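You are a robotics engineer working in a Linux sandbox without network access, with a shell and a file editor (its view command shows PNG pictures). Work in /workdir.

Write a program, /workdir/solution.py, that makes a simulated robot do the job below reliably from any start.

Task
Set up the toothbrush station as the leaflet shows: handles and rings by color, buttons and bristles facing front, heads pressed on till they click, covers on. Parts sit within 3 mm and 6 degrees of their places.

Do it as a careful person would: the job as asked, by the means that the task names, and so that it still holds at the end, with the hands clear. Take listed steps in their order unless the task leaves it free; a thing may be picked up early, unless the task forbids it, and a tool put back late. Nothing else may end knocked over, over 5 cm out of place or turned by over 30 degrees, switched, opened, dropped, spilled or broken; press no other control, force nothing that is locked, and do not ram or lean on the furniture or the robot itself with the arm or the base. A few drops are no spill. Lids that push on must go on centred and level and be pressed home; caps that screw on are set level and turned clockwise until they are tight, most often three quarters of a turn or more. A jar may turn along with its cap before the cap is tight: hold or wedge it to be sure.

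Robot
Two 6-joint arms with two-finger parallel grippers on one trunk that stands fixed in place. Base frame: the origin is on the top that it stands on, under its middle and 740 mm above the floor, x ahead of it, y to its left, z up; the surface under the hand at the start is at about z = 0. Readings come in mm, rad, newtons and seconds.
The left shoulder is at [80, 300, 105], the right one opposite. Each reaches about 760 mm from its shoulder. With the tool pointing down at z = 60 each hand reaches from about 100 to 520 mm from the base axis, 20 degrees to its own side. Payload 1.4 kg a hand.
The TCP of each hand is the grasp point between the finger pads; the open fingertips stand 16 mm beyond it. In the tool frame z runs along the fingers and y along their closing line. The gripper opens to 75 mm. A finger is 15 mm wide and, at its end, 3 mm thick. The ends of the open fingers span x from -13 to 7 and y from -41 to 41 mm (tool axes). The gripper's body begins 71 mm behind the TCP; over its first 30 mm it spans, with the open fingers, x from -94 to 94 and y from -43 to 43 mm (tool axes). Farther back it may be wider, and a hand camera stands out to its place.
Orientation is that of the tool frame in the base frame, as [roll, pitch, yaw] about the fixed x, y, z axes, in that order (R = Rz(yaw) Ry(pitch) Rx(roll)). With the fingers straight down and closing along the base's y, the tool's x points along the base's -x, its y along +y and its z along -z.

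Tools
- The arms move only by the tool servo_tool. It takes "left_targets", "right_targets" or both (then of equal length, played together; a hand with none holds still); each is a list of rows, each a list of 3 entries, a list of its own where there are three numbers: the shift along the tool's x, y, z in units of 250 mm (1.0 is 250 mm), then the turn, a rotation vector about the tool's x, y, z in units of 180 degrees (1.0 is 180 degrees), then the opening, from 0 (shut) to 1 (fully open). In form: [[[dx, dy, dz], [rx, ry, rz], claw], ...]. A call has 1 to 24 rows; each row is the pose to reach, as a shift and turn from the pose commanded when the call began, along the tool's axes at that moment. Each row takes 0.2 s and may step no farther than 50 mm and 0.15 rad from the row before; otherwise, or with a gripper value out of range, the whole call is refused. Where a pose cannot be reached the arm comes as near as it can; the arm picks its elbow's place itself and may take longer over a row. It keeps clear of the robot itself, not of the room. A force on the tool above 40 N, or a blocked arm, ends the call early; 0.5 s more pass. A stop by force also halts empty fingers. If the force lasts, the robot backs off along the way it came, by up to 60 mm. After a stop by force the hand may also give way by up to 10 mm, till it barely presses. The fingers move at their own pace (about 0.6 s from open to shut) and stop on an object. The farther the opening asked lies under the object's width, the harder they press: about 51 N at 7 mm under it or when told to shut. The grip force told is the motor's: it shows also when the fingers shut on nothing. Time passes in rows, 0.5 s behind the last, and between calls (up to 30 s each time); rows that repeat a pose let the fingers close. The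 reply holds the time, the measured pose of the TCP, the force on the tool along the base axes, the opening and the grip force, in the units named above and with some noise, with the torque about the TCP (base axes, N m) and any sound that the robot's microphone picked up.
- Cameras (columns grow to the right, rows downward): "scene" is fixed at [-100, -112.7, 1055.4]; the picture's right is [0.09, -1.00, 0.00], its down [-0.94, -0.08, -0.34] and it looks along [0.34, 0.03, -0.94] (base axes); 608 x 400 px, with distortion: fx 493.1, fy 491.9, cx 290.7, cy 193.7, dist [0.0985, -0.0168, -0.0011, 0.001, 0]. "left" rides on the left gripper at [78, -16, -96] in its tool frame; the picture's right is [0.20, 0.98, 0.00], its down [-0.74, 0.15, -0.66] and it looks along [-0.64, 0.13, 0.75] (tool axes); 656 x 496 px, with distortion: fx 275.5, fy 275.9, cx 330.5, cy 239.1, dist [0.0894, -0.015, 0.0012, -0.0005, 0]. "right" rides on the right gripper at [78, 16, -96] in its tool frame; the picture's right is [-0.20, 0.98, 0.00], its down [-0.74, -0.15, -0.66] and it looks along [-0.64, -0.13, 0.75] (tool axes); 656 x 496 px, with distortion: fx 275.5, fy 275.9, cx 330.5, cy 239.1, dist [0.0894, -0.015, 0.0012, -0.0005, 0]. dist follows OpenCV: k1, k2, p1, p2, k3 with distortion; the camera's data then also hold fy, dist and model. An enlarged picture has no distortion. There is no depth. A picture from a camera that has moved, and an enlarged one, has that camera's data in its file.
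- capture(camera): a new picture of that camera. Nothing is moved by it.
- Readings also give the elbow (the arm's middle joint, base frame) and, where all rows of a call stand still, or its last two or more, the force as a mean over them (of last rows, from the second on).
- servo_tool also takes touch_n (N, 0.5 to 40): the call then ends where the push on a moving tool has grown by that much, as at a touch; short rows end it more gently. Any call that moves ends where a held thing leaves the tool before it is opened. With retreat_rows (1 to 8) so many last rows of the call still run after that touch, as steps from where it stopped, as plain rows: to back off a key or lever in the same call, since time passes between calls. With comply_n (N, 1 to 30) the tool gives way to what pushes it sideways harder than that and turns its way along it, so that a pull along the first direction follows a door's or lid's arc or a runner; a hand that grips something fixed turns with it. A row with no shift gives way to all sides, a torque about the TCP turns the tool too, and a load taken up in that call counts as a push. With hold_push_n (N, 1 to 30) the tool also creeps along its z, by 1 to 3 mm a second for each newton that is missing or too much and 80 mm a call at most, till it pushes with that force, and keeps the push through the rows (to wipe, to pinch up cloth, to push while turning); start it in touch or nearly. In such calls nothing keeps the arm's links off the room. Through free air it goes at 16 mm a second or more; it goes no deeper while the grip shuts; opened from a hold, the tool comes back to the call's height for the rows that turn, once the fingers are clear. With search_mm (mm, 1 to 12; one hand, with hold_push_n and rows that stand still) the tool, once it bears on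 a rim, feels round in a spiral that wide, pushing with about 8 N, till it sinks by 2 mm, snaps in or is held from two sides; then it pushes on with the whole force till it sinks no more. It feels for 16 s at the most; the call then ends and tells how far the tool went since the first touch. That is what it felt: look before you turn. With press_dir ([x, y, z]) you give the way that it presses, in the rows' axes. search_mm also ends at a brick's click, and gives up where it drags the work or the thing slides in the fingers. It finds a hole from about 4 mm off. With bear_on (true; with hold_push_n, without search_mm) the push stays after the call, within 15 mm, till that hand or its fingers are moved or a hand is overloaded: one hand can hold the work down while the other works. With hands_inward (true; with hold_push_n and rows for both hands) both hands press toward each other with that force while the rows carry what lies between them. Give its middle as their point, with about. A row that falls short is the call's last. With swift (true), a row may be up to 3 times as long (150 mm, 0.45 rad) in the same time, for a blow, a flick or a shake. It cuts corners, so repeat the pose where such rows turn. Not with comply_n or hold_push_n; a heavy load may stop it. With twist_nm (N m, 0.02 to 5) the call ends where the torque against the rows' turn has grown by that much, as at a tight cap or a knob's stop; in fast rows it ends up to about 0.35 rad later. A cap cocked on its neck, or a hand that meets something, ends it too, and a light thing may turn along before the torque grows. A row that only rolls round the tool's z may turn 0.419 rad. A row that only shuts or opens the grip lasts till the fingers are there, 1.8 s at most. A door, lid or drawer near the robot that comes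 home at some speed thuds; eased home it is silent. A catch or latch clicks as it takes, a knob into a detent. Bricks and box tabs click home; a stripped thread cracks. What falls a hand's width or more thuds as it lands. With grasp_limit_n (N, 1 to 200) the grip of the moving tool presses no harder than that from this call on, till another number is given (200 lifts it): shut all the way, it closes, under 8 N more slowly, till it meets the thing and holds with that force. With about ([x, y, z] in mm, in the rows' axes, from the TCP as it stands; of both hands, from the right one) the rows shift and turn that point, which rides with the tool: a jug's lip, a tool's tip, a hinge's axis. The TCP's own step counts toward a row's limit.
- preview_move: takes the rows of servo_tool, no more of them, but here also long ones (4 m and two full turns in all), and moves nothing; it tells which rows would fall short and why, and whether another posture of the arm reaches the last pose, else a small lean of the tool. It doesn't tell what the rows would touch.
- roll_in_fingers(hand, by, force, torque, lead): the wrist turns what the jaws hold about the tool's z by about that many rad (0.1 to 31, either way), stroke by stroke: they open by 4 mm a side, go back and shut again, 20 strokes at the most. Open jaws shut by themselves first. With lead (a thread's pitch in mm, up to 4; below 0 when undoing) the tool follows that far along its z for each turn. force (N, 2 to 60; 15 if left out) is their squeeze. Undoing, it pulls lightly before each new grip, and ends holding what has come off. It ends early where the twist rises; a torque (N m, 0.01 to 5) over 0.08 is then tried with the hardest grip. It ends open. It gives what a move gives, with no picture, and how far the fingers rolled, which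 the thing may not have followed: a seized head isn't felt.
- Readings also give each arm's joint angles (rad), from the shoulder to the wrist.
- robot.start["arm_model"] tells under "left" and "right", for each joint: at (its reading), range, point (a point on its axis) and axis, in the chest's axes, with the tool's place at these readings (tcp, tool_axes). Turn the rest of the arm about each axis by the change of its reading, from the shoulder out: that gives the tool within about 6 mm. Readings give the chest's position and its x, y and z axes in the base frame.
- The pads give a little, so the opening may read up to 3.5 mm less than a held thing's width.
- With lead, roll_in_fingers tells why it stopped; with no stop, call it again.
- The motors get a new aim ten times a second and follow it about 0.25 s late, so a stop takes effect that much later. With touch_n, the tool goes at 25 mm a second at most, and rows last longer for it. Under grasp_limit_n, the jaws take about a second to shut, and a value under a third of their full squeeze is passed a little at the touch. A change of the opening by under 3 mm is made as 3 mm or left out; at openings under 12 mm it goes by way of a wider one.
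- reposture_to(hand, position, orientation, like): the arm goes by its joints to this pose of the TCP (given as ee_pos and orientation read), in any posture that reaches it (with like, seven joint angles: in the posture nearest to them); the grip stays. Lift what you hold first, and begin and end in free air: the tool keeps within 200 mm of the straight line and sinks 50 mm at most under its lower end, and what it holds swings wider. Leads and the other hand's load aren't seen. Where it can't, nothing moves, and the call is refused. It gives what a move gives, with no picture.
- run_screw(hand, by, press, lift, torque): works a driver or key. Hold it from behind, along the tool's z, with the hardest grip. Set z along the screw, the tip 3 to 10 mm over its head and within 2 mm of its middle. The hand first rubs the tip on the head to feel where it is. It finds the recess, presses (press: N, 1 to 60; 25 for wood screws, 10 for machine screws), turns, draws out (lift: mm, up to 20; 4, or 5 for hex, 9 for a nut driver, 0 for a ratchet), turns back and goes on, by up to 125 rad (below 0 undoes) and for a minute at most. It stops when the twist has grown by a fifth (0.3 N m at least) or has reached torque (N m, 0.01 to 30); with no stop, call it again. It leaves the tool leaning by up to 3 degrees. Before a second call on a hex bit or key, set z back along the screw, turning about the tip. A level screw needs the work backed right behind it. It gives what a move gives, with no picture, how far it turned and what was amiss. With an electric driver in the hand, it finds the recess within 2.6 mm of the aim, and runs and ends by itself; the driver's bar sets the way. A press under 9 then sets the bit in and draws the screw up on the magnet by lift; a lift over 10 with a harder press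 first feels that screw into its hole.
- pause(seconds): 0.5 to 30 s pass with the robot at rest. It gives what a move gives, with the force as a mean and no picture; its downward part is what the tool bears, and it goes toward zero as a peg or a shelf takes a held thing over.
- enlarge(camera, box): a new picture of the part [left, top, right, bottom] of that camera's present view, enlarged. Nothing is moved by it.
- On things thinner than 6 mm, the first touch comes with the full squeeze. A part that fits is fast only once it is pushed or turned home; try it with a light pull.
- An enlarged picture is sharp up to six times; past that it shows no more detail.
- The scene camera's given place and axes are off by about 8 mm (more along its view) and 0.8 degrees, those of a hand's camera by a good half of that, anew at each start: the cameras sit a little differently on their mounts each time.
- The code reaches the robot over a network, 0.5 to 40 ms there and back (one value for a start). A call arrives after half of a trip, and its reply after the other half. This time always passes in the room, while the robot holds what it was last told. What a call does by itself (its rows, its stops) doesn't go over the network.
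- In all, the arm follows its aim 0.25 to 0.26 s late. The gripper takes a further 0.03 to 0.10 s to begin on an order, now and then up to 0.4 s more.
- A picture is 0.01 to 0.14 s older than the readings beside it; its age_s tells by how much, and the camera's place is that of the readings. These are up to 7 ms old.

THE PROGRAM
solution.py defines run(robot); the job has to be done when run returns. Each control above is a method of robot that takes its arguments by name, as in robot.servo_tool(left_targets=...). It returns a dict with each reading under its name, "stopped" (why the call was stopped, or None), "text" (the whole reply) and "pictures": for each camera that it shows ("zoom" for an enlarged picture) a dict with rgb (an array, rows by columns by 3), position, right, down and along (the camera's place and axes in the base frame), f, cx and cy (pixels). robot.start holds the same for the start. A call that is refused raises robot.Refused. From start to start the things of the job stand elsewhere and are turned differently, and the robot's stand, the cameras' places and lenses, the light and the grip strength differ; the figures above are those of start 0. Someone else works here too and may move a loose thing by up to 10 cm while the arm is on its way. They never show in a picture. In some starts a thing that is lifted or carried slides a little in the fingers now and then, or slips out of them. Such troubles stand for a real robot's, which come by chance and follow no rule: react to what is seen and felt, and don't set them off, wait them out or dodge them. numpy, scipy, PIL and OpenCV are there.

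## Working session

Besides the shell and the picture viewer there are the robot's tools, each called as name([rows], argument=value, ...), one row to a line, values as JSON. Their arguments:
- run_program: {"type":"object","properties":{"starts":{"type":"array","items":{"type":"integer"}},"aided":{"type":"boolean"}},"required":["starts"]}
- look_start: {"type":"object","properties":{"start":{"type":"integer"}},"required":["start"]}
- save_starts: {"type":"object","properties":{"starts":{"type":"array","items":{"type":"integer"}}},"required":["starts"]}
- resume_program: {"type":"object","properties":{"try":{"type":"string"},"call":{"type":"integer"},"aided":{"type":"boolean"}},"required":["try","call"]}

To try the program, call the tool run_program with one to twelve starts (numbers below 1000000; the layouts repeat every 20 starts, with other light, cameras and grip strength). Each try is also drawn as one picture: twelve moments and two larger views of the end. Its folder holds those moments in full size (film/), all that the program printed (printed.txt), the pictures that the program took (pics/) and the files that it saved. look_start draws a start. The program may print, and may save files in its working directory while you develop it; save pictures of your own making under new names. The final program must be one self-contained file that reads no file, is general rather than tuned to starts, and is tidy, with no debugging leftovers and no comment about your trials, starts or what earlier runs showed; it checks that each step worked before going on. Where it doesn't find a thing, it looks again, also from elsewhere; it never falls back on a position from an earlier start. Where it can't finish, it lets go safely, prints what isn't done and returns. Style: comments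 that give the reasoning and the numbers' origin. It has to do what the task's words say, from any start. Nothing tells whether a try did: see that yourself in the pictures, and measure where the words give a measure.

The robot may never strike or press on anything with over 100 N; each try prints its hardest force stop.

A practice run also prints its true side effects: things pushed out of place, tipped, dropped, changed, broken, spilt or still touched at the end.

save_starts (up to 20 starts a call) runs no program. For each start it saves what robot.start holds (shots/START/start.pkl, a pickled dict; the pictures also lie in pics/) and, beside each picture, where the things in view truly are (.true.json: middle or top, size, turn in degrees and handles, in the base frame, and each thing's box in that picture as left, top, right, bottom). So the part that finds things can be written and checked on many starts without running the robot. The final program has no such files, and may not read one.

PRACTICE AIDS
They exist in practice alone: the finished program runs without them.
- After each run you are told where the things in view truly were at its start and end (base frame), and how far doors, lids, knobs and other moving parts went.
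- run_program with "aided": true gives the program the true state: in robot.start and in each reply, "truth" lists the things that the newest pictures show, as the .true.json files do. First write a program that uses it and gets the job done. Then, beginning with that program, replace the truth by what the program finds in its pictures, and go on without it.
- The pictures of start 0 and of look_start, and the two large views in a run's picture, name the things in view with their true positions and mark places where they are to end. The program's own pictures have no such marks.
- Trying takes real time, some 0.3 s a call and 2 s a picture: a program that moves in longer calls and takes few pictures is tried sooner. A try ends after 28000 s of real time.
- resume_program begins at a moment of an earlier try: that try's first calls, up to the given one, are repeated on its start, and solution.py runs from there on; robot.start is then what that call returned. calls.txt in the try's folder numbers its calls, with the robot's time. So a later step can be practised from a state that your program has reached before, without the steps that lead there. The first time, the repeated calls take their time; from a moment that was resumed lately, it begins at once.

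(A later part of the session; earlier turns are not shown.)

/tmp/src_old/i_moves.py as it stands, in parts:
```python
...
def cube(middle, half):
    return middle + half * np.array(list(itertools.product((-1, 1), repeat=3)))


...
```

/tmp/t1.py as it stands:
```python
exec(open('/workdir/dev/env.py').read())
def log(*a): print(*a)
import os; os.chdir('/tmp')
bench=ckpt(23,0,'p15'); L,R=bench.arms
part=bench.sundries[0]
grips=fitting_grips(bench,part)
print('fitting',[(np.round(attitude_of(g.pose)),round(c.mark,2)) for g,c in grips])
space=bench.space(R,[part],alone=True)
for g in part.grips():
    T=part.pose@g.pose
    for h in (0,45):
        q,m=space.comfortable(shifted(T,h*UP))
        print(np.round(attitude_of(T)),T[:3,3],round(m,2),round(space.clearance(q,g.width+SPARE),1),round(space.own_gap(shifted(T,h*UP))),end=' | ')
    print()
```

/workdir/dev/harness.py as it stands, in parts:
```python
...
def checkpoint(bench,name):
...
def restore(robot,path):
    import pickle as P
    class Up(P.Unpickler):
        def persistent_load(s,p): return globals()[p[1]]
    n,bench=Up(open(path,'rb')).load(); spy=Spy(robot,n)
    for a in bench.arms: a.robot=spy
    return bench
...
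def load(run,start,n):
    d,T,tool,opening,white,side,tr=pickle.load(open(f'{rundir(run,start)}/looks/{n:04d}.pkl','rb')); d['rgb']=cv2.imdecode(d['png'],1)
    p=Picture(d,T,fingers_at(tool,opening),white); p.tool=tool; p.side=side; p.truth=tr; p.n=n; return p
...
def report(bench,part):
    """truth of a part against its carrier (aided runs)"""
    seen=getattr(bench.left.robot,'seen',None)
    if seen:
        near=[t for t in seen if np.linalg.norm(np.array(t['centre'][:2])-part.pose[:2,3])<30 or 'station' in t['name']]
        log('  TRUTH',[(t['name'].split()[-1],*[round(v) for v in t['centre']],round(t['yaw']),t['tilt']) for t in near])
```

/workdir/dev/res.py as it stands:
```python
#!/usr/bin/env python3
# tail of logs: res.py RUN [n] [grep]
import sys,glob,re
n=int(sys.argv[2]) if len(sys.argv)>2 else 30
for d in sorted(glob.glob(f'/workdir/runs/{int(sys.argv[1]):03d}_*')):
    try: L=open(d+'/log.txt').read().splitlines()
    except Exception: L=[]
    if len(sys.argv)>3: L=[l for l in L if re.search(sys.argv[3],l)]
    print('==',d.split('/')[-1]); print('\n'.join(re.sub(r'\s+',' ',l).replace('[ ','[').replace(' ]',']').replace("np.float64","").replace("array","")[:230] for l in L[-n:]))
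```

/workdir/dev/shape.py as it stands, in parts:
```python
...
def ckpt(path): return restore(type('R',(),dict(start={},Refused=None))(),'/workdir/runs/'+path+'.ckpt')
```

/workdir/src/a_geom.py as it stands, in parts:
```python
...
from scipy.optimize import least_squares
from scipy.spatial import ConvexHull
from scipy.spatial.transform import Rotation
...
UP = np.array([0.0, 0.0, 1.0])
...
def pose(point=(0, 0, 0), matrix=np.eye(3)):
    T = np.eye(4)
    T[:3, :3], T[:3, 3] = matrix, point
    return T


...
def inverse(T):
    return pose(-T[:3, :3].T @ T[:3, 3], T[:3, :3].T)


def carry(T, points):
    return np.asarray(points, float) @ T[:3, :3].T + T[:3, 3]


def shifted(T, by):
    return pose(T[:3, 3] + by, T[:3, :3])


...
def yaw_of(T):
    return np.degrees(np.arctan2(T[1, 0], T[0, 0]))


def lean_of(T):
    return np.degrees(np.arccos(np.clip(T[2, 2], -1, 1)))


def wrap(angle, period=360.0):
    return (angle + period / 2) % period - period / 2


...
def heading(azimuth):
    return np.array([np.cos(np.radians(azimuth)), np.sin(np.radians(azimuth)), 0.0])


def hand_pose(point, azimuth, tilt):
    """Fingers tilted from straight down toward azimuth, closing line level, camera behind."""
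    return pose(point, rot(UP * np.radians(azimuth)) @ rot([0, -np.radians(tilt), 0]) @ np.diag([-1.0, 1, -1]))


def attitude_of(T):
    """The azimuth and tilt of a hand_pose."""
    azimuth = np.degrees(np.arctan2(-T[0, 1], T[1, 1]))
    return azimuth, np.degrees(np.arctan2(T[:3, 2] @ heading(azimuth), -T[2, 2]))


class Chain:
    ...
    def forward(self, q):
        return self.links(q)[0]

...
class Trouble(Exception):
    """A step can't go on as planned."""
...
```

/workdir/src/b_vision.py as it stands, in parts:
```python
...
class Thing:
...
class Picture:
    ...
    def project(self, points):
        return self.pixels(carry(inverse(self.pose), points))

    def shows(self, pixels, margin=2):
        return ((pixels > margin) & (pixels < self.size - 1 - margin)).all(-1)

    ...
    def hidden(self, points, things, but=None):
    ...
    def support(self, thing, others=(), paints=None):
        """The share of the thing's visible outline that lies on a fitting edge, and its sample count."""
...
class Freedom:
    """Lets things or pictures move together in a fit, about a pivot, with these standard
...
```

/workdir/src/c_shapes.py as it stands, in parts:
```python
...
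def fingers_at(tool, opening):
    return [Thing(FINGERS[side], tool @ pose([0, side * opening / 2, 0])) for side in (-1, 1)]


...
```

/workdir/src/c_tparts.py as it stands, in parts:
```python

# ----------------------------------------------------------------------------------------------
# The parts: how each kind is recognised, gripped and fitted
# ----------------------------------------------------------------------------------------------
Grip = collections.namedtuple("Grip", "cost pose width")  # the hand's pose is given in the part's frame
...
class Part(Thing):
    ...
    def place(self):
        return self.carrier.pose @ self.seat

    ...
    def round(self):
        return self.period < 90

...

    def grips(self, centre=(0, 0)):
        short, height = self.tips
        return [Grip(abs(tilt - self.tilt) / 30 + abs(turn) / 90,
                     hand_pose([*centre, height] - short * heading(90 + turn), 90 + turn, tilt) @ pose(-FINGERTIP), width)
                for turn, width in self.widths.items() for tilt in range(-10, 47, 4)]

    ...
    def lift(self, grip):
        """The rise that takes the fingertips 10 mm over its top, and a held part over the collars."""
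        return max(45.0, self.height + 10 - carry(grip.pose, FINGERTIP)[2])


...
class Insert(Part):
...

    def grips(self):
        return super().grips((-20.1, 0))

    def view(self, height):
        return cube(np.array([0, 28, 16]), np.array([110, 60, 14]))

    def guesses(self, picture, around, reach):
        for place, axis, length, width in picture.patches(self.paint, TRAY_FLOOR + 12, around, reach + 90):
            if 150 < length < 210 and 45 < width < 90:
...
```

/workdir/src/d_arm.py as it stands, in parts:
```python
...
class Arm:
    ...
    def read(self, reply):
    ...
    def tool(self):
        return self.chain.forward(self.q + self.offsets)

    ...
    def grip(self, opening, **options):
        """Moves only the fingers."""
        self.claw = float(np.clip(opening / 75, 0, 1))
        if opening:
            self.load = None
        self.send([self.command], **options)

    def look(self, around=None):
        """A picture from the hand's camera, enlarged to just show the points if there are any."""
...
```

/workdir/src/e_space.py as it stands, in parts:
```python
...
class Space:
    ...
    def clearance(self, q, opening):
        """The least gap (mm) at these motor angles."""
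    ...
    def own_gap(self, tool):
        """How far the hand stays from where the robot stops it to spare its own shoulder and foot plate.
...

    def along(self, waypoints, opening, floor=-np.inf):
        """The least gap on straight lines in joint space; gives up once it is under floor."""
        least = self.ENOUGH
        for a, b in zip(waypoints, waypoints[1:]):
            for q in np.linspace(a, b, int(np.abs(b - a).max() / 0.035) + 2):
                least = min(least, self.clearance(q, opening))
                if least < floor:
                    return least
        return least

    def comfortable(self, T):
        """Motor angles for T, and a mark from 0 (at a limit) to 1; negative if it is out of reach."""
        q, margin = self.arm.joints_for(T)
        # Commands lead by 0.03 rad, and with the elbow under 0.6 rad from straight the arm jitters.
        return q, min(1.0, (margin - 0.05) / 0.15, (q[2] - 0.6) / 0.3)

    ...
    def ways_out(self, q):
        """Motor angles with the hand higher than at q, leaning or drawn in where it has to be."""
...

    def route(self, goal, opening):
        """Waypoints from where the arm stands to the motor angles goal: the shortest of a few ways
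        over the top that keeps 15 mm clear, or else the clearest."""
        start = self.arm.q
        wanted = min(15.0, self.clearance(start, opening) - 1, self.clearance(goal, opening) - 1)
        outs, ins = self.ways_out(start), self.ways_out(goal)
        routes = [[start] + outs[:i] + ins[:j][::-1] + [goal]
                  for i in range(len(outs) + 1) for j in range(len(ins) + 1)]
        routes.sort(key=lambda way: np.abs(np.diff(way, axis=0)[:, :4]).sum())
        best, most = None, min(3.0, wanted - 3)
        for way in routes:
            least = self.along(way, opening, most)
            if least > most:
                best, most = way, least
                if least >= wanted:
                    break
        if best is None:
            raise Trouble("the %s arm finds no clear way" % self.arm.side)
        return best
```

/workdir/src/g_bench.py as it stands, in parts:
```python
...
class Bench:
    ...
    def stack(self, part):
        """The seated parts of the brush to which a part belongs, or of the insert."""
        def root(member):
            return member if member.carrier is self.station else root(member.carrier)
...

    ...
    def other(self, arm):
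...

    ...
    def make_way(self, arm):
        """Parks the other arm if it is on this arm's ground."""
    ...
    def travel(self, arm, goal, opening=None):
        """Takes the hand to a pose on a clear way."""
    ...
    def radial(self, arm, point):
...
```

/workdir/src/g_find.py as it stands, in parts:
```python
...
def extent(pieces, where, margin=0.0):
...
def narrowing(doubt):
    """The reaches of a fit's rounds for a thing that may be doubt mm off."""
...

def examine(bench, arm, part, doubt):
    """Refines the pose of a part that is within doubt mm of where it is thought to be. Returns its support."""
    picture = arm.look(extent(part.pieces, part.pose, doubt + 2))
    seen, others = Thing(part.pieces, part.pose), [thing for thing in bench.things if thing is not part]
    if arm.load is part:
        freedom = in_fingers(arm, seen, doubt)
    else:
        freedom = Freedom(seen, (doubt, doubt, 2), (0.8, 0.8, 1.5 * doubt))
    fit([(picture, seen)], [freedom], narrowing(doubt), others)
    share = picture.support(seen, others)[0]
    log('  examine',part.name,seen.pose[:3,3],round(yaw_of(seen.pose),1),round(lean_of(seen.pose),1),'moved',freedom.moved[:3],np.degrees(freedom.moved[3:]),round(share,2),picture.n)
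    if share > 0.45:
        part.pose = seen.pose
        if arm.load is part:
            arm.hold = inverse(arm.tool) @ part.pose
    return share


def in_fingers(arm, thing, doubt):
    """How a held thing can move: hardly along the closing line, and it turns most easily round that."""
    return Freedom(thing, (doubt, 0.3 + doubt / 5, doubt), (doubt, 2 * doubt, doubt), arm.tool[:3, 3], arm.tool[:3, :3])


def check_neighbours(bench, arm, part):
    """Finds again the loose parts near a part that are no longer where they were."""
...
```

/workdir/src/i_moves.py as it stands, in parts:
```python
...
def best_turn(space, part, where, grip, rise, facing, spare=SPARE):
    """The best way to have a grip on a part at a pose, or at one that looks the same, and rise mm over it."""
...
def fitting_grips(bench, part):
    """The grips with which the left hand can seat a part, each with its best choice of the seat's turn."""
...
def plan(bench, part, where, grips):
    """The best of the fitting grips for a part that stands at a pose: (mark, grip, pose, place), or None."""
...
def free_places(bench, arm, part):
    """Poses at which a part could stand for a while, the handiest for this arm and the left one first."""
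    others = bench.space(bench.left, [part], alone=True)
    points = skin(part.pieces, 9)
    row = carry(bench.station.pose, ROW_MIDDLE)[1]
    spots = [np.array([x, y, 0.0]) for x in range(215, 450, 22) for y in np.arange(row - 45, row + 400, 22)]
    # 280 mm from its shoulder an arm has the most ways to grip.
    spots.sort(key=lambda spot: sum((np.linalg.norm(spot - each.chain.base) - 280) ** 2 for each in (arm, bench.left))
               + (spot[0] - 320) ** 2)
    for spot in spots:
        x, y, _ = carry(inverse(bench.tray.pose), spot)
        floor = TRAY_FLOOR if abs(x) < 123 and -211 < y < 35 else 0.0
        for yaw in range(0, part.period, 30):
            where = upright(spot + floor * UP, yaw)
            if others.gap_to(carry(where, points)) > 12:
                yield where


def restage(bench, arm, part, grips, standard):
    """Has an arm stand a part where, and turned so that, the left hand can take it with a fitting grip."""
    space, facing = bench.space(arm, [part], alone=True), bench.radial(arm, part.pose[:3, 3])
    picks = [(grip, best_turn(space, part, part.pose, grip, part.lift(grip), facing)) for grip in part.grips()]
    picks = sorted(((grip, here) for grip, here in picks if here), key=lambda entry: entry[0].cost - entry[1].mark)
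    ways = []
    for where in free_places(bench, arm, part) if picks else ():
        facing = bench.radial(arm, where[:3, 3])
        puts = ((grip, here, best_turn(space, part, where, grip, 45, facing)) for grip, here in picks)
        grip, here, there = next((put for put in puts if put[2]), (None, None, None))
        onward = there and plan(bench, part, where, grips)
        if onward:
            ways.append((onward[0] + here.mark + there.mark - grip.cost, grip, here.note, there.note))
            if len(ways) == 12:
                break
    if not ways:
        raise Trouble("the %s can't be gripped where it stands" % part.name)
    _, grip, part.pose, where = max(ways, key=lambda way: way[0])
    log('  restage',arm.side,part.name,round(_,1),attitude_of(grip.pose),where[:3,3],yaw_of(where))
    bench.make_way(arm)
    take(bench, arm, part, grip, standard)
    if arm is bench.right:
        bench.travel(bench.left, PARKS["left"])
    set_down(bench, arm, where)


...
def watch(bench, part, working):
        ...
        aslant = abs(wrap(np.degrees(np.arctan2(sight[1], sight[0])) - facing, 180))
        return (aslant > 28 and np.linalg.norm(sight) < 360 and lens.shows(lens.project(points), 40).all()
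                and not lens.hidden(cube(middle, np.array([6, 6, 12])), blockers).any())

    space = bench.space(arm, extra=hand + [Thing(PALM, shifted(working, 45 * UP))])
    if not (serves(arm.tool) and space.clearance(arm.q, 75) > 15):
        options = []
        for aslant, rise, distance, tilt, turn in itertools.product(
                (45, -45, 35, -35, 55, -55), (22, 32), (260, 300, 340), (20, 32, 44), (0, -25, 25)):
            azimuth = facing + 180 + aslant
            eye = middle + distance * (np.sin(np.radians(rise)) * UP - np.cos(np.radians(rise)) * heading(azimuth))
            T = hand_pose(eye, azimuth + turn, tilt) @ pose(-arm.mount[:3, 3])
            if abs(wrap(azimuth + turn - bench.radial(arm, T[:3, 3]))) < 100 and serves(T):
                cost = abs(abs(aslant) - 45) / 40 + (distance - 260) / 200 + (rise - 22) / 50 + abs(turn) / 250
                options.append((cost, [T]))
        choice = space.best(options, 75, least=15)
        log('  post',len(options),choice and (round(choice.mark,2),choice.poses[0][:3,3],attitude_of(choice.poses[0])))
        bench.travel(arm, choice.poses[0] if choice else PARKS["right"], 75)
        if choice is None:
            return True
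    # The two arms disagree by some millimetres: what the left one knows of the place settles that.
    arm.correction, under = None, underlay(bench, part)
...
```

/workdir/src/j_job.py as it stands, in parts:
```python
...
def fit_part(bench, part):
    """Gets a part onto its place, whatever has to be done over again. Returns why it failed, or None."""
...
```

```bash
cd /workdir && sed -i "s/ckpt(23,0,'p15')/ckpt('023_start0\/p15')/" /tmp/t1.py && python3 /tmp/t1.py
```

```text
fitting [(array([90., 34.]), np.float64(1.71)), (array([90., 38.]), np.float64(2.0)), (array([90., 42.]), np.float64(1.54))]
[-11. -10.] [ 256.25 -419.16   24.42] 1.0 -4.4 79 | [-11. -10.] [ 256.25 -419.16   24.42] 1.0 17.9 98 | 
[-11.  -6.] [ 255.23 -418.97   25.06] 1.0 -1.9 69 | [-11.  -6.] [ 255.23 -418.97   25.06] 1.0 22.3 88 | 
[-11.  -2.] [ 254.17 -418.76   25.63] 1.0 0.1 60 | [-11.  -2.] [ 254.17 -418.76   25.63] 1.0 25.0 78 | 
[-11.   2.] [ 253.08 -418.55   26.12] 1.0 6.8 51 | [-11.   2.] [ 253.08 -418.55   26.12] 1.0 25.0 69 | 
[-11.   6.] [ 251.95 -418.33   26.53] 1.0 13.0 43 | [-11.   6.] [ 251.95 -418.33   26.53] 1.0 25.0 59 | 
[-11.  10.] [ 250.8  -418.11   26.86] 1.0 18.8 35 | [-11.  10.] [ 250.8  -418.11   26.86] 1.0 25.0 50 | 
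[-11.  14.] [ 249.63 -417.88   27.11] 1.0 21.8 28 | [-11.  14.] [ 249.63 -417.88   27.11] 1.0 25.0 41 | 
[-11.  18.] [ 248.44 -417.66   27.27] 1.0 21.8 22 | [-11.  18.] [ 248.44 -417.66   27.27] 1.0 25.0 33 | 
[-11.  22.] [ 247.25 -417.43   27.35] 1.0 20.9 17 | [-11.  22.] [ 247.25 -417.43   27.35] 1.0 25.0 25 | 
[-11.  26.] [ 246.05 -417.2    27.35] 1.0 12.3 8 | [-11.  26.] [ 246.05 -417.2    27.35] 1.0 21.8 18 | 
[-11.  30.] [ 244.86 -416.97   27.26] 1.0 2.0 -2 | [-11.  30.] [ 244.86 -416.97   27.26] 1.0 15.9 12 | 
[-11.  34.] [ 243.67 -416.74   27.08] 1.0 -8.4 -12 | [-11.  34.] [ 243.67 -416.74   27.08] 1.0 11.2 7 | 
[-11.  38.] [ 242.5  -416.52   26.82] 1.0 -18.8 -23 | [-11.  38.] [ 242.5  -416.52   26.82] 1.0 7.9 4 | 
[-11.  42.] [ 241.35 -416.3    26.48] 1.0 -29.2 -33 | [-11.  42.] [ 241.35 -416.3    26.48] 1.0 6.0 2 | 
[-11.  46.] [ 240.23 -416.08   26.06] 1.0 -37.0 -41 | [-11.  46.] [ 240.23 -416.08   26.06] 1.0 4.7 1 | 
[169. -10.] [ 242.56 -416.54   24.45] -3.98 20.4 38 | [169. -10.] [ 242.56 -416.54   24.45] -3.98 25.0 38 | 
[169.  -6.] [ 243.58 -416.73   25.09] -4.21 21.0 41 | [169.  -6.] [ 243.58 -416.73   25.09] -4.21 25.0 41 | 
[169.  -2.] [ 244.64 -416.93   25.65] -4.43 21.5 44 | [169.  -2.] [ 244.64 -416.93   25.65] -4.43 25.0 44 | 
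[169.   2.] [ 245.74 -417.14   26.13] -4.64 21.8 48 | [169.   2.] [ 245.74 -417.14   26.13] -4.64 25.0 48 | 
[169.   6.] [ 246.87 -417.36   26.54] -4.85 21.8 51 | [169.   6.] [ 246.87 -417.36   26.54] -4.85 25.0 52 | 
[169.  10.] [ 248.02 -417.58   26.87] -5.04 21.8 55 | [169.  10.] [ 248.02 -417.58   26.87] -5.04 25.0 55 | 
[169.  14.] [ 249.19 -417.8    27.11] -5.22 21.8 59 | [169.  14.] [ 249.19 -417.8    27.11] -5.22 25.0 59 | 
[169.  18.] [ 250.38 -418.03   27.27] -5.4 15.3 63 | [169.  18.] [ 250.38 -418.03   27.27] -5.4 25.0 64 | 
[169.  22.] [ 251.58 -418.26   27.35] -5.57 13.2 68 | [169.  22.] [ 251.58 -418.26   27.35] -5.57 25.0 68 | 
[169.  26.] [ 252.77 -418.49   27.34] -5.73 10.6 72 | [169.  26.] [ 252.77 -418.49   27.34] -5.73 25.0 73 | 
[169.  30.] [ 253.97 -418.72   27.24] -5.88 6.4 77 | [169.  30.] [ 253.97 -418.72   27.24] -5.88 25.0 77 | 
[169.  34.] [ 255.15 -418.94   27.06] -6.03 7.1 81 | [169.  34.] [ 255.15 -418.94   27.06] -6.03 25.0 82 | 
[169.  38.] [ 256.32 -419.17   26.8 ] -6.17 6.7 86 | [169.  38.] [ 256.32 -419.17   26.8 ] -6.17 25.0 86 | 
[169.  42.] [ 257.47 -419.39   26.45] -6.31 -0.0 90 | [169.  42.] [ 257.47 -419.39   26.45] -6.31 22.6 91 | 
[169.  46.] [ 258.59 -419.61   26.02] -6.44 -8.2 95 | [169.  46.] [ 258.59 -419.61   26.02] -6.44 16.1 95 | 
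```

```bash
cd /workdir && sed -i 's/for x in range(215, 450, 22) for y in/for x in range(215, 520, 22) for y in/' src/i_moves.py && cat > /tmp/t2.py <<'E'
exec(open('/workdir/dev/env.py').read())
def log(*a): print(*a)
import os; os.chdir('/tmp')
bench=ckpt('023_start0/p14'); L,R=bench.arms
part=bench.covers[3]
g=[g for g in part.grips() if abs(attitude_of(g.pose)[1]-34)<1 and abs(attitude_of(g.pose)[0]-90)<1][0]
working=part.place@g.pose
print(working[:3,3],attitude_of(working),R.tool[:3,3],attitude_of(R.tool))
arm=R
points = carry(part.place, np.outer([part.entries[-1] - 12, part.entries[0] + 15], UP))
middle = points.mean(0)
hand = fingers_at(working, 45) + [Thing(PALM + [CAMERAS["left"]], working)]
blockers = [other for other in bench.parts if other.seated and other not in bench.stack(part)]
facing = attitude_of(working)[0]
space = bench.space(arm, extra=hand + [Thing(PALM, shifted(working, 45 * UP))])
def serves(T):
    lens = copy.copy(arm.lens)
    lens.pose, lens.hand = T @ arm.mount, fingers_at(T, 75) + [Thing(PALM, T)]
    return (lens.shows(lens.project(points), 40).all() and not lens.hidden(cube(middle, np.array([6, 6, 12])), blockers).any())
for aslant, rise, distance, tilt, turn in itertools.product((45, -45, 35, -35, 55, -55), (2,12,22, 32), (220,260, 300, 340), (20, 32, 44,56), (0, -25, 25)):
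    azimuth = facing + 180 + aslant
    eye = middle + distance * (np.sin(np.radians(rise)) * UP - np.cos(np.radians(rise)) * heading(azimuth))
    T = hand_pose(eye, azimuth + turn, tilt) @ pose(-arm.mount[:3, 3])
    if abs(wrap(azimuth + turn - bench.radial(arm, T[:3, 3]))) < 115 and serves(T):
        q,m=space.comfortable(T)
        if m>0:
            c=space.clearance(q,75)
            if c>5: print(aslant,rise,distance,tilt,turn,T[:3,3].round(),round(m,2),round(c),round(wrap(azimuth + turn - bench.radial(arm, T[:3, 3]))))
E
python3 /tmp/t2.py | head -70
```

```text
[129.7  -41.79 199.22] (np.float64(-92.98257970154668), np.float64(34.22490901555522)) [  80.76 -124.79  284.71] (np.float64(76.65436172267228), np.float64(43.61013609676236))
45 2 220 44 -25 [254. -94. 194.] 0.82 9 60
45 2 220 56 -25 [254. -94. 219.] 0.35 18 60
-45 2 220 32 0 [  58. -128.  170.] 0.49 11 -49
-45 12 220 56 25 [ 27. -87. 257.] 1.0 16 -32
35 2 220 44 -25 [ 244. -115.  194.] 1.0 12 52
35 2 220 56 -25 [ 244. -115.  219.] 1.0 25 52
35 2 260 44 -25 [ 266. -149.  196.] 0.42 25 61
35 12 220 56 -25 [ 242. -111.  257.] 0.48 20 51
-35 2 220 32 0 [  73. -140.  170.] 1.0 11 -33
-35 2 220 44 0 [  77. -135.  194.] 0.93 15 -32
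-35 2 220 56 0 [  77. -135.  219.] 0.2 25 -32
-35 12 220 44 0 [  79. -132.  232.] 0.33 10 -31
-35 12 220 56 25 [  36. -105.  257.] 1.0 20 -20
-35 12 260 56 25 [  12. -135.  265.] 0.01 25 -29
-35 22 220 56 25 [ 43. -96. 294.] 1.0 9 -18
-55 12 220 56 25 [ 22. -69. 257.] 0.98 11 -42
```

```bash
cd /workdir && python3 - <<'E'
p='src/i_moves.py'; s=open(p).read()
s=s.replace('''                (45, -45, 35, -35, 55, -55), (22, 32), (260, 300, 340), (20, 32, 44), (0, -25, 25)):''','''                (45, -45, 35, -35, 55, -55), (4, 13, 22, 32), (220, 260, 300, 340), (20, 32, 44, 56), (0, -25, 25)):''')
s=s.replace('''                cost = abs(abs(aslant) - 45) / 40 + (distance - 260) / 200 + (rise - 22) / 50 + abs(turn) / 250''','''                cost = abs(abs(aslant) - 45) / 40 + abs(distance - 260) / 200 + abs(rise - 22) / 50 + abs(turn) / 250''')
open(p,'w').write(s)
p='src/g_find.py'; s=open(p).read()
old=s[s.index('def examine('):s.index('def in_fingers')]
new='''def examine(bench, arm, part, doubt):
    """Refines the pose of a part that is within doubt mm of where it is thought to be. Returns its support."""
    picture = arm.look(extent(part.pieces, part.pose, doubt + 2))
    others, share, where = [thing for thing in bench.things if thing is not part], 0.0, None
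    # A fit can settle on the wrong edges, so a poor one is begun again from the sides.
    for shift in [0 * UP] + [0.8 * doubt * heading(azimuth) for azimuth in range(0, 360, 60)]:
        seen = Thing(part.pieces, shifted(part.pose, shift))
        if arm.load is part:
            freedom = in_fingers(arm, seen, doubt)
        else:
            freedom = Freedom(seen, (doubt, doubt, 2), (0.8, 0.8, 1.5 * doubt))
        fit([(picture, seen)], [freedom], narrowing(doubt), others)
        share, where = max((share, where), (picture.support(seen, others)[0], seen.pose), key=lambda each: each[0])
        if share > 0.8:
            break
    log('  examine',part.name,seen.pose[:3,3],round(yaw_of(seen.pose),1),round(lean_of(seen.pose),1),'moved',freedom.moved[:3],np.degrees(freedom.moved[3:]),round(share,2),shift.any(),picture.n)
    if share > 0.45:
        part.pose = where
        if arm.load is part:
            arm.hold = inverse(arm.tool) @ part.pose
    return share


'''
s=s.replace(old,new)
open(p,'w').write(s)
E
cat > dev/job.py <<'E'
def job(bench,first,last=20,stop=True):
    for i,part in list(enumerate(bench.parts))[first:last]:
        log('PART',part.name)
        why=fit_part(bench,part); log('DONE' if why is None else 'FAILED',part.name,why)
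        if part.pose is not None: report(bench,part)
        checkpoint(bench,'p%d'%i)
        if why and stop: break
E
echo "exec(open('/workdir/dev/job.py').read())" >> dev/env.py
cat > solution.py <<'E'
exec(open('/workdir/dev/env.py').read())
@guarded
def run(robot):
    job(restore(robot,'/workdir/runs/023_start0/p14.ckpt'),15)
E
cat > /tmp/t1.py <<'E'
exec(open('/workdir/dev/env.py').read())
def log(*a): print(*a)
import os; os.chdir('/tmp')
bench=ckpt('023_start0/p15'); L,R=bench.arms
class Stop(Exception): pass
def stop(*a): raise Stop
bench.make_way=stop
for part in bench.sundries:
    t=time.time()
    grips=fitting_grips(bench,part)
    print(part.name,'fitting',[(np.round(attitude_of(g.pose)).tolist(),round(float(c.mark),2),round(attitude_of(c.poses[0])[0])) for g,c in grips])
    try: restage(bench,R,part,grips,0.7)
    except Stop: pass
    except Trouble as e: print(e)
    part.pose=part.place; part.seated=True
    print(time.time()-t)
E
python3 /tmp/t1.py
```

```text
drip insert fitting [([90.0, 34.0], 1.71, -92), ([90.0, 38.0], 2.0, -92), ([90.0, 42.0], 1.54, -92)]
the drip insert can't be gripped where it stands
10.839093446731567
tumbler fitting [([90.0, 34.0], 1.57, -92), ([90.0, 38.0], 2.0, -92), ([90.0, 42.0], 2.0, -92), ([90.0, 46.0], 2.0, -92)]
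  restage right tumbler 7.8 (np.float64(90.0), np.float64(34.00000000000001)) [325.   141.65   4.  ] -30.00000000000003
2.374162197113037
toothpaste fitting [([90.0, 34.0], 1.59, -92), ([90.0, 38.0], 1.61, -92), ([90.0, 42.0], 1.64, -92), ([90.0, 46.0], 1.66, -92)]
  restage right toothpaste 6.9 (np.float64(90.0), np.float64(34.00000000000001)) [237.   119.65   4.  ] -30.000000000000004
1.8516912460327148
floss fitting [([90.0, 30.0], 1.26, -92), ([90.0, 34.0], 1.32, -92), ([90.0, 38.0], 0.91, -47), ([90.0, 42.0], 1.24, -62), ([90.0, 46.0], 1.62, -62)]
  restage right floss 6.9 (np.float64(90.0), np.float64(38.0)) [259.   141.65   4.  ] -45.000000000000014
3.8762905597686768
```

```bash
cd /workdir && cat > /tmp/t1.py <<'E'
exec(open('/workdir/dev/env.py').read())
def log(*a): print(*a)
import os; os.chdir('/tmp')
bench=ckpt('023_start0/p15'); L,R=bench.arms
part=bench.sundries[0]; arm=R
grips=fitting_grips(bench,part)
space, facing = bench.space(arm, [part], alone=True), bench.radial(arm, part.pose[:3, 3])
picks = [(grip, best_turn(space, part, part.pose, grip, part.lift(grip), facing)) for grip in part.grips()]
picks = sorted(((grip, here) for grip, here in picks if here), key=lambda entry: entry[0].cost - entry[1].mark)
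print([np.round(attitude_of(g.pose)) for g,h in picks])
print(bench.tray.pose[:3,3],yaw_of(bench.tray.pose))
n=0
for where in free_places(bench, arm, part):
    if abs(wrap(yaw_of(where)+90))>61: continue
    facing = bench.radial(arm, where[:3, 3])
    puts = [round(attitude_of(grip.pose)[1]) for grip, here in picks if best_turn(space, part, where, grip, 45, facing)]
    p=plan(bench, part, where, grips)
    if puts or p: print(where[:3,3],round(yaw_of(where)),puts,p and round(p[0],1)); n+=1
    if n>50: break
E
python3 /tmp/t1.py
```

```text
[array([90., 22.]), array([90., 18.]), array([90., 26.]), array([90., 14.]), array([90., 10.]), array([90.,  6.]), array([90.,  2.])]
[412.55 194.98   0.  ] -90.00816924813047
[281.   185.65   4.  ] -90 [] 3.0
[303.   185.65   4.  ] -120 [] 3.7
[303.   185.65   4.  ] -90 [] 3.5
[303.   185.65   4.  ] -60 [] 3.3
[325.   185.65   4.  ] -90 [] 3.5
[281.   207.65   4.  ] -90 [] 2.9
[303.   207.65   4.  ] -120 [] 3.6
[303.   207.65   4.  ] -90 [] 3.5
[303.   207.65   4.  ] -60 [] 3.3
[347.   185.65   4.  ] -90 [] 3.5
[325.   207.65   4.  ] -90 [] 3.6
[347.   207.65   4.  ] -90 [] 3.6
[479.     9.65   0.  ] -150 [] 3.2
[479.     9.65   0.  ] -120 [] 3.7
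[479.   -12.35   0.  ] -150 [] 3.3
[479.   -12.35   0.  ] -30 [22, 18, 26] None
[479.    31.65   0.  ] -150 [] 3.2
[479.    31.65   0.  ] -120 [] 3.7
[501.     9.65   0.  ] -150 [] 3.2
[501.     9.65   0.  ] -120 [] 3.4
[501.     9.65   0.  ] -90 [] 3.4
[501.   -12.35   0.  ] -150 [] 3.2
[501.   -12.35   0.  ] -30 [22, 26] None
[501.    31.65   0.  ] -150 [] 3.2
[501.    31.65   0.  ] -120 [] 3.4
[501.    31.65   0.  ] -90 [] 3.5
[501.    53.65   0.  ] -120 [] 3.4
[501.    53.65   0.  ] -90 [] 3.5
[501.    75.65   0.  ] -120 [] 3.4
[501.    75.65   0.  ] -90 [] 3.5
[501.    97.65   0.  ] -90 [] 3.5
[501.   119.65   0.  ] -90 [] 3.5
[501.   141.65   0.  ] -90 [] 3.5
[501.   163.65   0.  ] -90 [] 3.6
[501.   185.65   0.  ] -90 [] 3.6
[501.   207.65   0.  ] -90 [] 3.6
[501.   229.65   0.  ] -90 [] 3.6
[501.   251.65   0.  ] -90 [] 3.7
[501.   273.65   0.  ] -90 [] 3.7
```

```bash
cd /workdir && python3 - <<'E'
p='src/i_moves.py'; s=open(p).read()
old=s[s.index('def restage('):s.index('# ----------------------------------------------------------------------------------------------\n# Seating a part.')]
new='''def pickings(bench, arm, part, where):
    """The ways in which an arm can take a part that stands at a pose, the best first: (mark, grip, pose)."""
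    space, facing = bench.space(arm, [part], alone=True), bench.radial(arm, where[:3, 3])
    picks = [(grip, best_turn(space, part, where, grip, part.lift(grip), facing)) for grip in part.grips()]
    return sorted(((here.mark - grip.cost, grip, here.note) for grip, here in picks if here), key=lambda way: -way[0])


def restage(bench, arm, part, onward, standard):
    """Has an arm stand a part on a free place from which there is a way onward. False if it can't.

    onward gives for a pose a tuple that begins with a mark, or nothing."""
    space, picks, ways = bench.space(arm, [part], alone=True), pickings(bench, arm, part, part.pose), []
    for where in free_places(bench, arm, part) if picks else ():
        facing = bench.radial(arm, where[:3, 3])
        puts = ((pick, best_turn(space, part, where, pick[1], 45, facing)) for pick in picks)
        pick, there = next((put for put in puts if put[1]), (None, None))
        further = there and onward(where)
        if further:
            ways.append((pick[0] + there.mark + further[0], *pick[1:], there.note))
            if len(ways) == 12:
                break
    if ways:
        _, grip, part.pose, where = max(ways, key=lambda way: way[0])
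        log('  restage',arm.side,part.name,round(_,1),attitude_of(grip.pose),where[:3,3],yaw_of(where))
        bench.make_way(arm)
        take(bench, arm, part, grip, standard)
        if arm is bench.right:
            bench.travel(bench.left, PARKS["left"])
        set_down(bench, arm, where)
    return bool(ways)


def fetch(bench, part, standard):
    """Gets a part into the left hand, with a grip that can seat it."""
    grips = fitting_grips(bench, part)
    if not grips:
        raise Trouble("the place of the %s is out of reach" % part.name)

    def to_seat(where):
        return plan(bench, part, where, grips)

    def to_left(where):
        return next(iter(pickings(bench, bench.left, part, where)), None)

    # Heads are all alike, and so are covers: the one that is easiest to take will do.
    twins = [other for other in bench.parts if type(other) is type(part) and other.paint == part.paint
             and not other.seated and other.pose is not None]
    twin = max(twins, key=lambda other: (plan(bench, other, other.pose, grips) or [-9 - (other is not part)])[0])
    part.pose, twin.pose = twin.pose, part.pose
    for hop in range(3):
        chosen = to_seat(part.pose)
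        if chosen:
            break
        if hop == 2 or not any(restage(bench, arm, part, onward, standard) for arm, onward in
                               ((bench.left, to_seat), (bench.right, to_seat), (bench.right, to_left))):
            raise Trouble("the %s can't be gripped where it stands" % part.name)
    _, grip, part.pose, place = chosen
    log('  plan',round(chosen[0],2),attitude_of(grip.pose),attitude_of(place@grip.pose))
    part.seat = inverse(part.carrier.pose) @ place
    bench.make_way(bench.left)
    take(bench, bench.left, part, grip, standard)


'''
s=s.replace(old,new)
s=s.replace('''    for spot in spots:
        x, y, _''','''    for spot in spots:
        if max(np.linalg.norm(spot - each.chain.base) for each in (arm, bench.left)) > 560:
            continue
        x, y, _''')
open(p,'w').write(s)
p='src/c_tparts.py'; s=open(p).read()
s=s.replace('''    def grips(self, centre=(0, 0)):
        short, height = self.tips
        return [Grip(abs(tilt - self.tilt) / 30 + abs(turn) / 90,
                     hand_pose([*centre, height] - short * heading(90 + turn), 90 + turn, tilt) @ pose(-FINGERTIP), width)
                for turn, width in self.widths.items() for tilt in range(-10, 47, 4)]''','''    def grips(self):
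        return self.grips_at((0, 0), self.widths)

    def grips_at(self, centre, widths, cost=0.0):
        short, height = self.tips
        return [Grip(cost + abs(tilt - self.tilt) / 30 + abs(turn) / 90,
                     hand_pose([*centre, height] - short * heading(90 + turn), 90 + turn, tilt) @ pose(-FINGERTIP), width)
                for turn, width in widths.items() for tilt in range(-10, 47, 4)]''')
s=s.replace('''        return super().grips((-20.1, 0))''','''        return self.grips_at((-20.1, 0), self.widths) + self.grips_at((0, 0), {90: 58.7, -90: 58.7}, 1.2)''')
open(p,'w').write(s)
E
cat > /tmp/t1.py <<'E'
exec(open('/workdir/dev/env.py').read())
def log(*a): print(*a)
import os; os.chdir('/tmp')
bench=ckpt('023_start0/p15'); L,R=bench.arms
bench.make_way=lambda a:None; bench.travel=lambda *a:None
def take(bench,arm,part,grip,st): arm.load=part
def set_down(bench,arm,where): arm.load.pose=where; arm.load=None
for part in bench.sundries:
    t=time.time()
    try: fetch(bench,part,.7)
    except Trouble as e: print(e)
    L.load=None; part.pose=part.place; part.seated=True
    print(time.time()-t)
E
python3 /tmp/t1.py
```

```text
  restage right drip insert 1.2 (np.float64(-0.0), np.float64(34.00000000000001)) [303.   185.65   4.  ] 59.99999999999999
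  restage left drip insert 4.1 (np.float64(-0.0), np.float64(34.00000000000001)) [303.   185.65   4.  ] -90.00000000000001
  plan 3.5 (np.float64(90.0), np.float64(34.00000000000001)) (np.float64(-91.9027525179293), np.float64(34.532910047785386))
22.980956077575684
  restage right tumbler 7.8 (np.float64(90.0), np.float64(34.00000000000001)) [325.   141.65   4.  ] -30.00000000000003
  plan 3.86 (np.float64(90.0), np.float64(38.0)) (np.float64(-91.90275251792931), np.float64(38.532925063219906))
4.421695947647095
  restage right toothpaste 6.9 (np.float64(90.0), np.float64(34.00000000000001)) [237.   119.65   4.  ] -30.000000000000004
  plan 2.97 (np.float64(90.0), np.float64(34.00000000000001)) (np.float64(-91.90275251792931), np.float64(34.53291004778536))
2.1901681423187256
  restage right floss 6.9 (np.float64(90.0), np.float64(38.0)) [259.   141.65   4.  ] -45.000000000000014
  plan 3.13 (np.float64(90.0), np.float64(34.00000000000001)) (np.float64(-91.90275251792931), np.float64(34.53291004778536))
6.694241523742676
```

resume_program(try="023_start0", call=648, aided=true)

```text
start 0: the program ran to its end; ended at 867 s after 49 calls; force stops 0; side effects: none; picture: runs/024_start0/film.png
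truly, at the start (base frame, mm): toothbrush station middle [306.0, -97.0, 18.0], turned -84.0 degrees; drip insert middle [236.0, -435.0, 12.0], turned -101.0 degrees; rinsing tumbler middle [318.0, -518.0, 40.0], turned -101.0 degrees; travel toothpaste middle [345.0, -385.0, 47.0], turned -101.0 degrees; floss pot middle [332.0, -450.0, 21.0], turned -101.0 degrees; blue brush handle middle [403.0, 160.0, 74.0], turned -90.0 degrees; blue name ring middle [282.0, 220.0, 9.0], turned -90.0 degrees; bristle cover middle [222.0, 265.0, 19.0], turned 28.0 degrees; pink brush handle middle [403.0, 280.0, 74.0], turned -90.0 degrees; pink name ring middle [282.0, 100.0, 9.0], turned -90.0 degrees; bristle cover middle [225.0, 220.0, 19.0], turned -90.0 degrees; green brush handle middle [403.0, 100.0, 74.0], turned -90.0 degrees; green name ring middle [282.0, 280.0, 9.0], turned -90.0 degrees; bristle cover middle [225.0, 160.0, 19.0], turned -90.0 degrees; orange brush handle middle [403.0, 220.0, 74.0], turned -90.0 degrees; orange name ring middle [282.0, 160.0, 9.0], turned -90.0 degrees
truly, at the end (base frame, mm): toothbrush station middle [211.0, -17.0, 18.0], turned 178.0 degrees; drip insert middle [236.0, -435.0, 12.0], turned -101.0 degrees; rinsing tumbler middle [318.0, -518.0, 40.0], turned -101.0 degrees; travel toothpaste middle [345.0, -385.0, 47.0], turned -101.0 degrees; floss pot middle [332.0, -450.0, 21.0], turned -101.0 degrees; blue brush handle middle [305.0, -57.0, 82.0], turned 177.0 degrees; blue name ring middle [306.0, -58.0, 129.0], turned -163.0 degrees; bristle cover middle [114.0, -47.0, 188.0], turned -3.0 degrees; pink brush handle middle [242.0, -55.0, 82.0], turned 177.0 degrees; pink name ring middle [242.0, -55.0, 129.0],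 turned -129.0 degrees; bristle cover middle [179.0, -50.0, 188.0], turned 178.0 degrees; green brush handle middle [178.0, -53.0, 82.0], turned 177.0 degrees; green name ring middle [177.0, -53.0, 129.0], turned 174.0 degrees; bristle cover middle [305.0, -53.0, 188.0], turned 178.0 degrees; orange brush handle middle [114.0, -51.0, 82.0], turned 178.0 degrees; orange name ring middle [114.0, -51.0, 129.0], turned -156.0 degrees
```

```bash
cd /workdir && python3 dev/res.py 24 200 | cut -c1-190; python3 -c "
import re
print(open('runs/024_start0/log.txt').read()[-600:])"
```

```text
== 024_start0
PART cover of the orange brush
 restage left cover of the orange brush 5.3 ((180.0), (25.999999999999996)) [325. 209.32 4.] -150.00000000000003
 examine cover of the orange brush [235.6 267.79 1.72] -151.7 0.6 moved [4.17 -1.11 -1.03] [0.27 0. -0.41] 1.0 False 652
 examine cover of the orange brush [235.57 266.83 2.18] -151.5 0.7 moved [-0.04 -0.96 0.46] [0.12 0.06 0.26] 1.0 False 654
 gripped 21.8 [0.01 -0.51 1.53] ((28.88388605152489), (25.96912345809169))
 examine cover of the orange brush [234.15 267.88 45.09] -151.3 0.9 moved [-0.1 0.62 -0.28] [0.03 0.94 -0.42] 1.0 False 658
 examine cover of the orange brush [325.55 209.26 49.58] -149.1 1.3 moved [-0.13 0.1 -0.03] [0.07 1.32 -0.78] 1.0 False 660
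 plan 3.65 ((90.0), (34.00000000000001)) ((-92.98257970154668), (34.22490901555522))
 examine cover of the orange brush [327.47 206.3 1.11] -150.3 0.2 moved [0.88 -1.46 -2.89] [0.11 -0.13 -0.33] 0.99 False 668
 examine cover of the orange brush [327.9 205.77 0.96] -148.6 0.4 moved [0.43 -0.53 -0.15] [0.09 -0.17 1.7] 0.96 False 670
 gripped 19.1 [-1.13 -1.03 0.21] ((-58.02422168194071), (33.80581419834071))
 examine cover of the orange brush [329. 207.54 43.52] -148.9 0.9 moved [0.55 0.57 -0.98] [0.41 0.58 -0.14] 0.99 False 674
 post 561 ((1.38), ([28.46, -88.2 , 260.8]), ((67.73137832955786), (56.00000000000001)))
 watch [0.68 -0.94 -4.55] 0.93 676
 measure [-2.4 0.63 45.05] [0.82 -0.37 0.19] moved [-0.5 0.2 0.9] [-0.1 -0.1 1.] [-0. -0. 0.] [-3.2 -3.3 1.5] [[0.87, 0.88], [0.0, 0.0], [0.94, 0.0], [0.87, 0.88]] 679
 measure [0.47 -0.66 30.36] [-0.01 -0.03 -0.07] moved [0. 0. 0.2] [0.5 -0.2 -0.2] [0. -0. -0.] [-0.2 -0.7 0.2] [[1.0, 0.69], [0.0, 0.0], [0.0, 0.0], [0.9, 0.95]] 685
 thread 26.5 [0.3 21.] [0.4 -2. 1.1]
 press 6 [-0.65 -0.1 0.48] [-0.3 -2.2 7.7] 19.1 False
 measure [0.44 -0.22 0.9] [-1.15 0.31 0.68] moved [0.4 -0.2 -1.1] [0.2 0.3 0.3] [0. 0. 0.] [0.4 1.2 1.] [[0.93, 0.67], [0.0, 0.0], [0.93, 0.0], [0.82, 0.91]] 691
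 askew -0.5
 measure [0.47 -0.21 0.65] [-0.5 0.2 0.47] moved [-0.8 1.3 -1.6] [-0.7 0.7 -0.3] [-0. 0. -0.] [-0.1 1.6 -0.7] [[1.0, 0.84], [0.95, 0.0], [0.69, 0.0], [1.0, 0.9]] 696
DONE cover of the orange brush None
 TRUTH [('station', 211, -17, 18, 178, 0), ('cover', 114, -47, 188, -3, 0), ('handle', 114, -51, 82, 178, 0), ('ring', 114, -51, 129, -156, 0)]
CHECKPOINT p15 call 697 clock None {'servo_tool': (31, 114), 'capture': (2, 2), 'enlarge': (16, 13)} cpu 10
PART drip insert
 restage right drip insert 2.9 ((90.0), (22.0)) [479. -9.74 0.] -30.00000000000003
 TROUBLE the right arm finds no clear way 697
 restage right drip insert 2.9 ((90.0), (22.0)) [479. -9.74 0.] -30.00000000000003
 TROUBLE the right arm finds no clear way 697
 restage right drip insert 2.9 ((90.0), (22.0)) [479. -9.74 0.] -30.00000000000003
 TROUBLE the right arm finds no clear way 697
 restage right drip insert 2.9 ((90.0), (22.0)) [479. -9.74 0.] -30.00000000000003
 TROUBLE the right arm finds no clear way 697
 restage right drip insert 2.9 ((90.0), (22.0)) [479. -9.74 0.] -30.00000000000003
 TROUBLE the right arm finds no clear way 697
 restage right drip insert 2.9 ((90.0), (22.0)) [479. -9.74 0.] -30.00000000000003
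 TROUBLE the right arm finds no clear way 697
 restage right drip insert 2.9 ((90.0), (22.0)) [479. -9.74 0.] -30.00000000000003
 TROUBLE the right arm finds no clear way 697
FAILED drip insert the right arm finds no clear way
 TRUTH [('station', 211, -17, 18, 178, 0), ('insert', 236, -435, 12, -101, 0)]
CHECKPOINT p16 call 697 clock None {'servo_tool': (31, 114), 'capture': (2, 2), 'enlarge': (16, 13)} cpu 115
OUBLE the right arm finds no clear way 697
  restage right drip insert 2.9 (np.float64(90.0), np.float64(22.0)) [479.    -9.74   0.  ] -30.00000000000003
  TROUBLE the right arm finds no clear way 697
  restage right drip insert 2.9 (np.float64(90.0), np.float64(22.0)) [479.    -9.74   0.  ] -30.00000000000003
  TROUBLE the right arm finds no clear way 697
FAILED drip insert the right arm finds no clear way
  TRUTH [('station', 211, -17, 18, 178, 0), ('insert', 236, -435, 12, -101, 0)]
CHECKPOINT p16 call 697 clock None {'servo_tool': (31, 114), 'capture': (2, 2), 'enlarge': (16, 13)} cpu 115
```

```bash
cd /workdir && python3 - <<'E'
p='src/e_space.py'; s=open(p).read()
a=s.index('    def along('); b=s.index('    def comfortable(')
s=s[:a]+s[b:]
a=s.index('    def route(')
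s=s[:a]+'''    def hubs(self):
        """Motor angles with the hand high over the table, all round the arm's front."""
        poses = [hand_pose(self.arm.chain.base + reach * heading(azimuth) + height * UP, azimuth, tilt)
                 for azimuth in range(-60, 91, 25) for reach, height, tilt in ((240, 210, 12), (300, 300, 45), (420, 260, 36))]
        return [q for q, mark in map(self.comfortable, poses) if mark > 0]

    def route(self, goal, opening):
        """Waypoints from where the arm stands to the motor angles goal, on straight lines in joint space.

        It is the shortest way that keeps 15 mm clear, or else 9 or 4, but for its very ends."""
        nodes = np.array([self.arm.q, goal] + self.ways_out(self.arm.q) + self.ways_out(goal) + self.hubs())
        gaps = {}

        def clearance(q):
            return gaps[q.tobytes()] if q.tobytes() in gaps else gaps.setdefault(q.tobytes(), self.clearance(q, opening))

        def clear(a, b, wanted):
            line = np.linspace(a, b, int(np.abs(b - a).max() / 0.035) + 2)
            return all(clearance(q) >= min(wanted, *(clearance(end) - 2 + 15 * np.abs(q - end).max() for end in nodes[:2]))
                       for q in [*line[2::4], *line])

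        for wanted in (15, 9, 4):
            lengths = np.abs(nodes[:, None] - nodes) @ [1, 1, 1, 1, 0.3, 0.3] + 0.05
            while True:
                before, way = dijkstra(lengths, indices=1, return_predecessors=True)[1], [0]
                if before[0] < 0:
                    break
                while way[-1] != 1:
                    way.append(before[way[-1]])
                legs = [sorted(leg) for leg in zip(way, way[1:])]
                blocked = next((leg for leg in legs if not clear(*nodes[leg], wanted)), None)
                if blocked is None:
                    return list(nodes[way])
                lengths[blocked, blocked[::-1]] = np.inf
        raise Trouble("the %s arm finds no clear way" % self.arm.side)
'''
open(p,'w').write(s)
p='src/a_geom.py'; s=open(p).read()
s=s.replace("from scipy.spatial import ConvexHull","from scipy.sparse.csgraph import dijkstra\nfrom scipy.spatial import ConvexHull")
open(p,'w').write(s)
E
grep -n "along(" src/*.py; cat > /tmp/t1.py <<'E'
exec(open('/workdir/dev/env.py').read())
def log(*a): print(*a)
import os; os.chdir('/tmp')
bench=ckpt('024_start0/p15'); L,R=bench.arms
part=bench.sundries[0]
_,grip,where=pickings(bench,R,part,part.pose)[0]
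top=shifted(where@grip.pose,45*UP)
space=bench.space(R); print(len(space.hubs()))
q,m=space.comfortable(top); print(R.q,q,space.clearance(R.q,75),space.clearance(q,75),space.own_gap(R.tool))
t=time.time(); way=space.route(q,75); print(time.time()-t)
for a,b in zip(way,way[1:]):
    T=R.chain.forward(b+R.offsets); print(T[:3,3],np.round(attitude_of(T)),[round(space.clearance(x,75)) for x in np.linspace(a,b,12)])
E
python3 /tmp/t1.py
```

```text
14
[ 2.18 -0.62  1.91  1.23  2.35  0.72] [-0.6  -0.36  2.34  0.86  1.44 -0.37] 25.0 25.0 115.46948942267682Traceback (most recent call last):
  File "/tmp/t1.py", line 10, in <module>
    t=time.time(); way=space.route(q,75); print(time.time()-t)
                       ~~~~~~~~~~~^^^^^^
  File "/workdir/src/e_space.py", line 148, in route
    raise Trouble("the %s arm finds no clear way" % self.arm.side)
Trouble: the right arm finds no clear way
```

```bash
cd /workdir && cat >> /tmp/t1.py <<'E'
E
sed -i 's/^t=time.time(); way=space.route.*$/way=[]/' /tmp/t1.py; cat >> /tmp/t1.py <<'E'
for name,ns in (('out',space.ways_out(R.q)),('in',space.ways_out(q)),('hub',space.hubs())):
  for b in ns:
    T=R.chain.forward(b+R.offsets); print(name,T[:3,3].round(),np.round(attitude_of(T)),b,[round(space.clearance(x,75)) for x in np.linspace(R.q,b,12)],round(min(space.clearance(x,75) for x in np.linspace(q,b,30))))
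print(R.chain.limits)
E
python3 /tmp/t1.py
```

```text
14
[ 2.18 -0.62  1.91  1.23  2.35  0.72] [-0.6  -0.36  2.34  0.86  1.44 -0.37] 25.0 25.0 115.46948942267682
out [ 28. -89. 304.] [68. 50.] [ 2.09 -0.46  1.58  1.45  2.23  0.7 ] [25, 25, 25, 25, 25, 25, 25, 25, 20, 21, 18, 20] -22
in [ 247. -417.  117.] [-11.  22.] [-0.6  -0.37  2.16  1.05  1.43 -0.37] [25, 7, -4, -6, -1, 7, 25, 25, 25, 25, 25, 25] 25
in [ 247. -417.  172.] [-11.  22.] [-0.6  -0.34  1.93  1.26  1.43 -0.37] [25, 10, -1, -9, 0, 23, 25, 25, 25, 25, 25, 25] 25
in [ 247. -417.  232.] [-11.  34.] [-0.68 -0.44  1.78  1.31  1.32 -0.41] [25, 15, -6, -8, 0, 25, 25, 25, 25, 25, 25, 25] 25
hub [ 210. -560.  300.] [-60.  45.] [-1.05 -0.26  1.48  1.18  1.58  0.01] [25, 9, -19, -20, 18, 25, 25, 25, 25, 25, 25, 25] 25
hub [ 270. -664.  260.] [-60.  36.] [-1.05  0.28  1.03  1.25  1.58  0.01] [25, 10, -22, -20, -5, 25, 25, 25, 25, 25, 25, 25] 25
hub [ 306. -472.  300.] [-35.  45.] [-0.61 -0.26  1.48  1.18  1.58  0.01] [25, 17, -13, -20, -5, 25, 25, 25, 25, 25, 25, 25] 25
hub [ 404. -541.  260.] [-35.  36.] [-0.61  0.28  1.03  1.25  1.58  0.01] [25, 12, -16, -26, -22, 10, 25, 25, 25, 25, 25, 25] 25
hub [ 355. -352.  300.] [-10.  45.] [-0.18 -0.26  1.48  1.18  1.58  0.01] [25, 18, -3, -19, -21, -4, 21, 25, 25, 25, 25, 25] 25
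hub [ 474. -373.  260.] [-10.  36.] [-0.18  0.28  1.03  1.25  1.58  0.01] [25, 12, -7, -21, -33, -17, 12, 25, 25, 25, 25, 25] 25
hub [ 350. -222.  300.] [15. 45.] [ 0.26 -0.26  1.48  1.18  1.58  0.01] [25, 19, 6, -13, -19, -21, -18, 6, 25, 25, 25, 25] 25
hub [ 466. -191.  260.] [15. 36.] [0.26 0.28 1.03 1.25 1.58 0.01] [25, 11, -3, -22, -35, -37, -33, 3, 25, 25, 25, 25] 25
hub [ 290. -107.  300.] [40. 45.] [ 0.7  -0.26  1.48  1.18  1.58  0.01] [25, 18, 11, 0, -14, -19, -22, -24, -21, -7, 12, 25] 25
hub [382. -30. 260.] [40. 36.] [0.7  0.28 1.03 1.25 1.58 0.01] [25, 11, -4, -18, -22, -39, -51, -53, -21, 7, 25, 25] 25
hub [187. -28. 300.] [65. 45.] [ 1.13 -0.26  1.48  1.18  1.58  0.01] [25, 18, 10, 2, -5, -11, -16, -21, -22, -34, -33, -36] -36
hub [237.  81. 260.] [65. 36.] [1.13 0.28 1.03 1.25 1.58 0.01] [25, 14, 3, -22, -22, -31, -35, -36, -65, -64, -37, -18] -18
hub [ 60.  -0. 300.] [90. 45.] [ 1.57 -0.26  1.48  1.18  1.58  0.01] [25, 19, 14, 8, 0, -9, -17, -20, -22, -22, -28, -34] -37
hub [ 60. 120. 260.] [90. 36.] [1.57 0.28 1.03 1.25 1.58 0.01] [25, 18, 5, -3, -19, -18, -33, -58, -48, -23, -22, -29] -57
[[-2.58  3.02]
 [-1.54  2.06]
 [ 0.03  3.05]
 [-1.54  1.54]
 [ 0.03  3.11]
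 [-2.06  2.06]]
```

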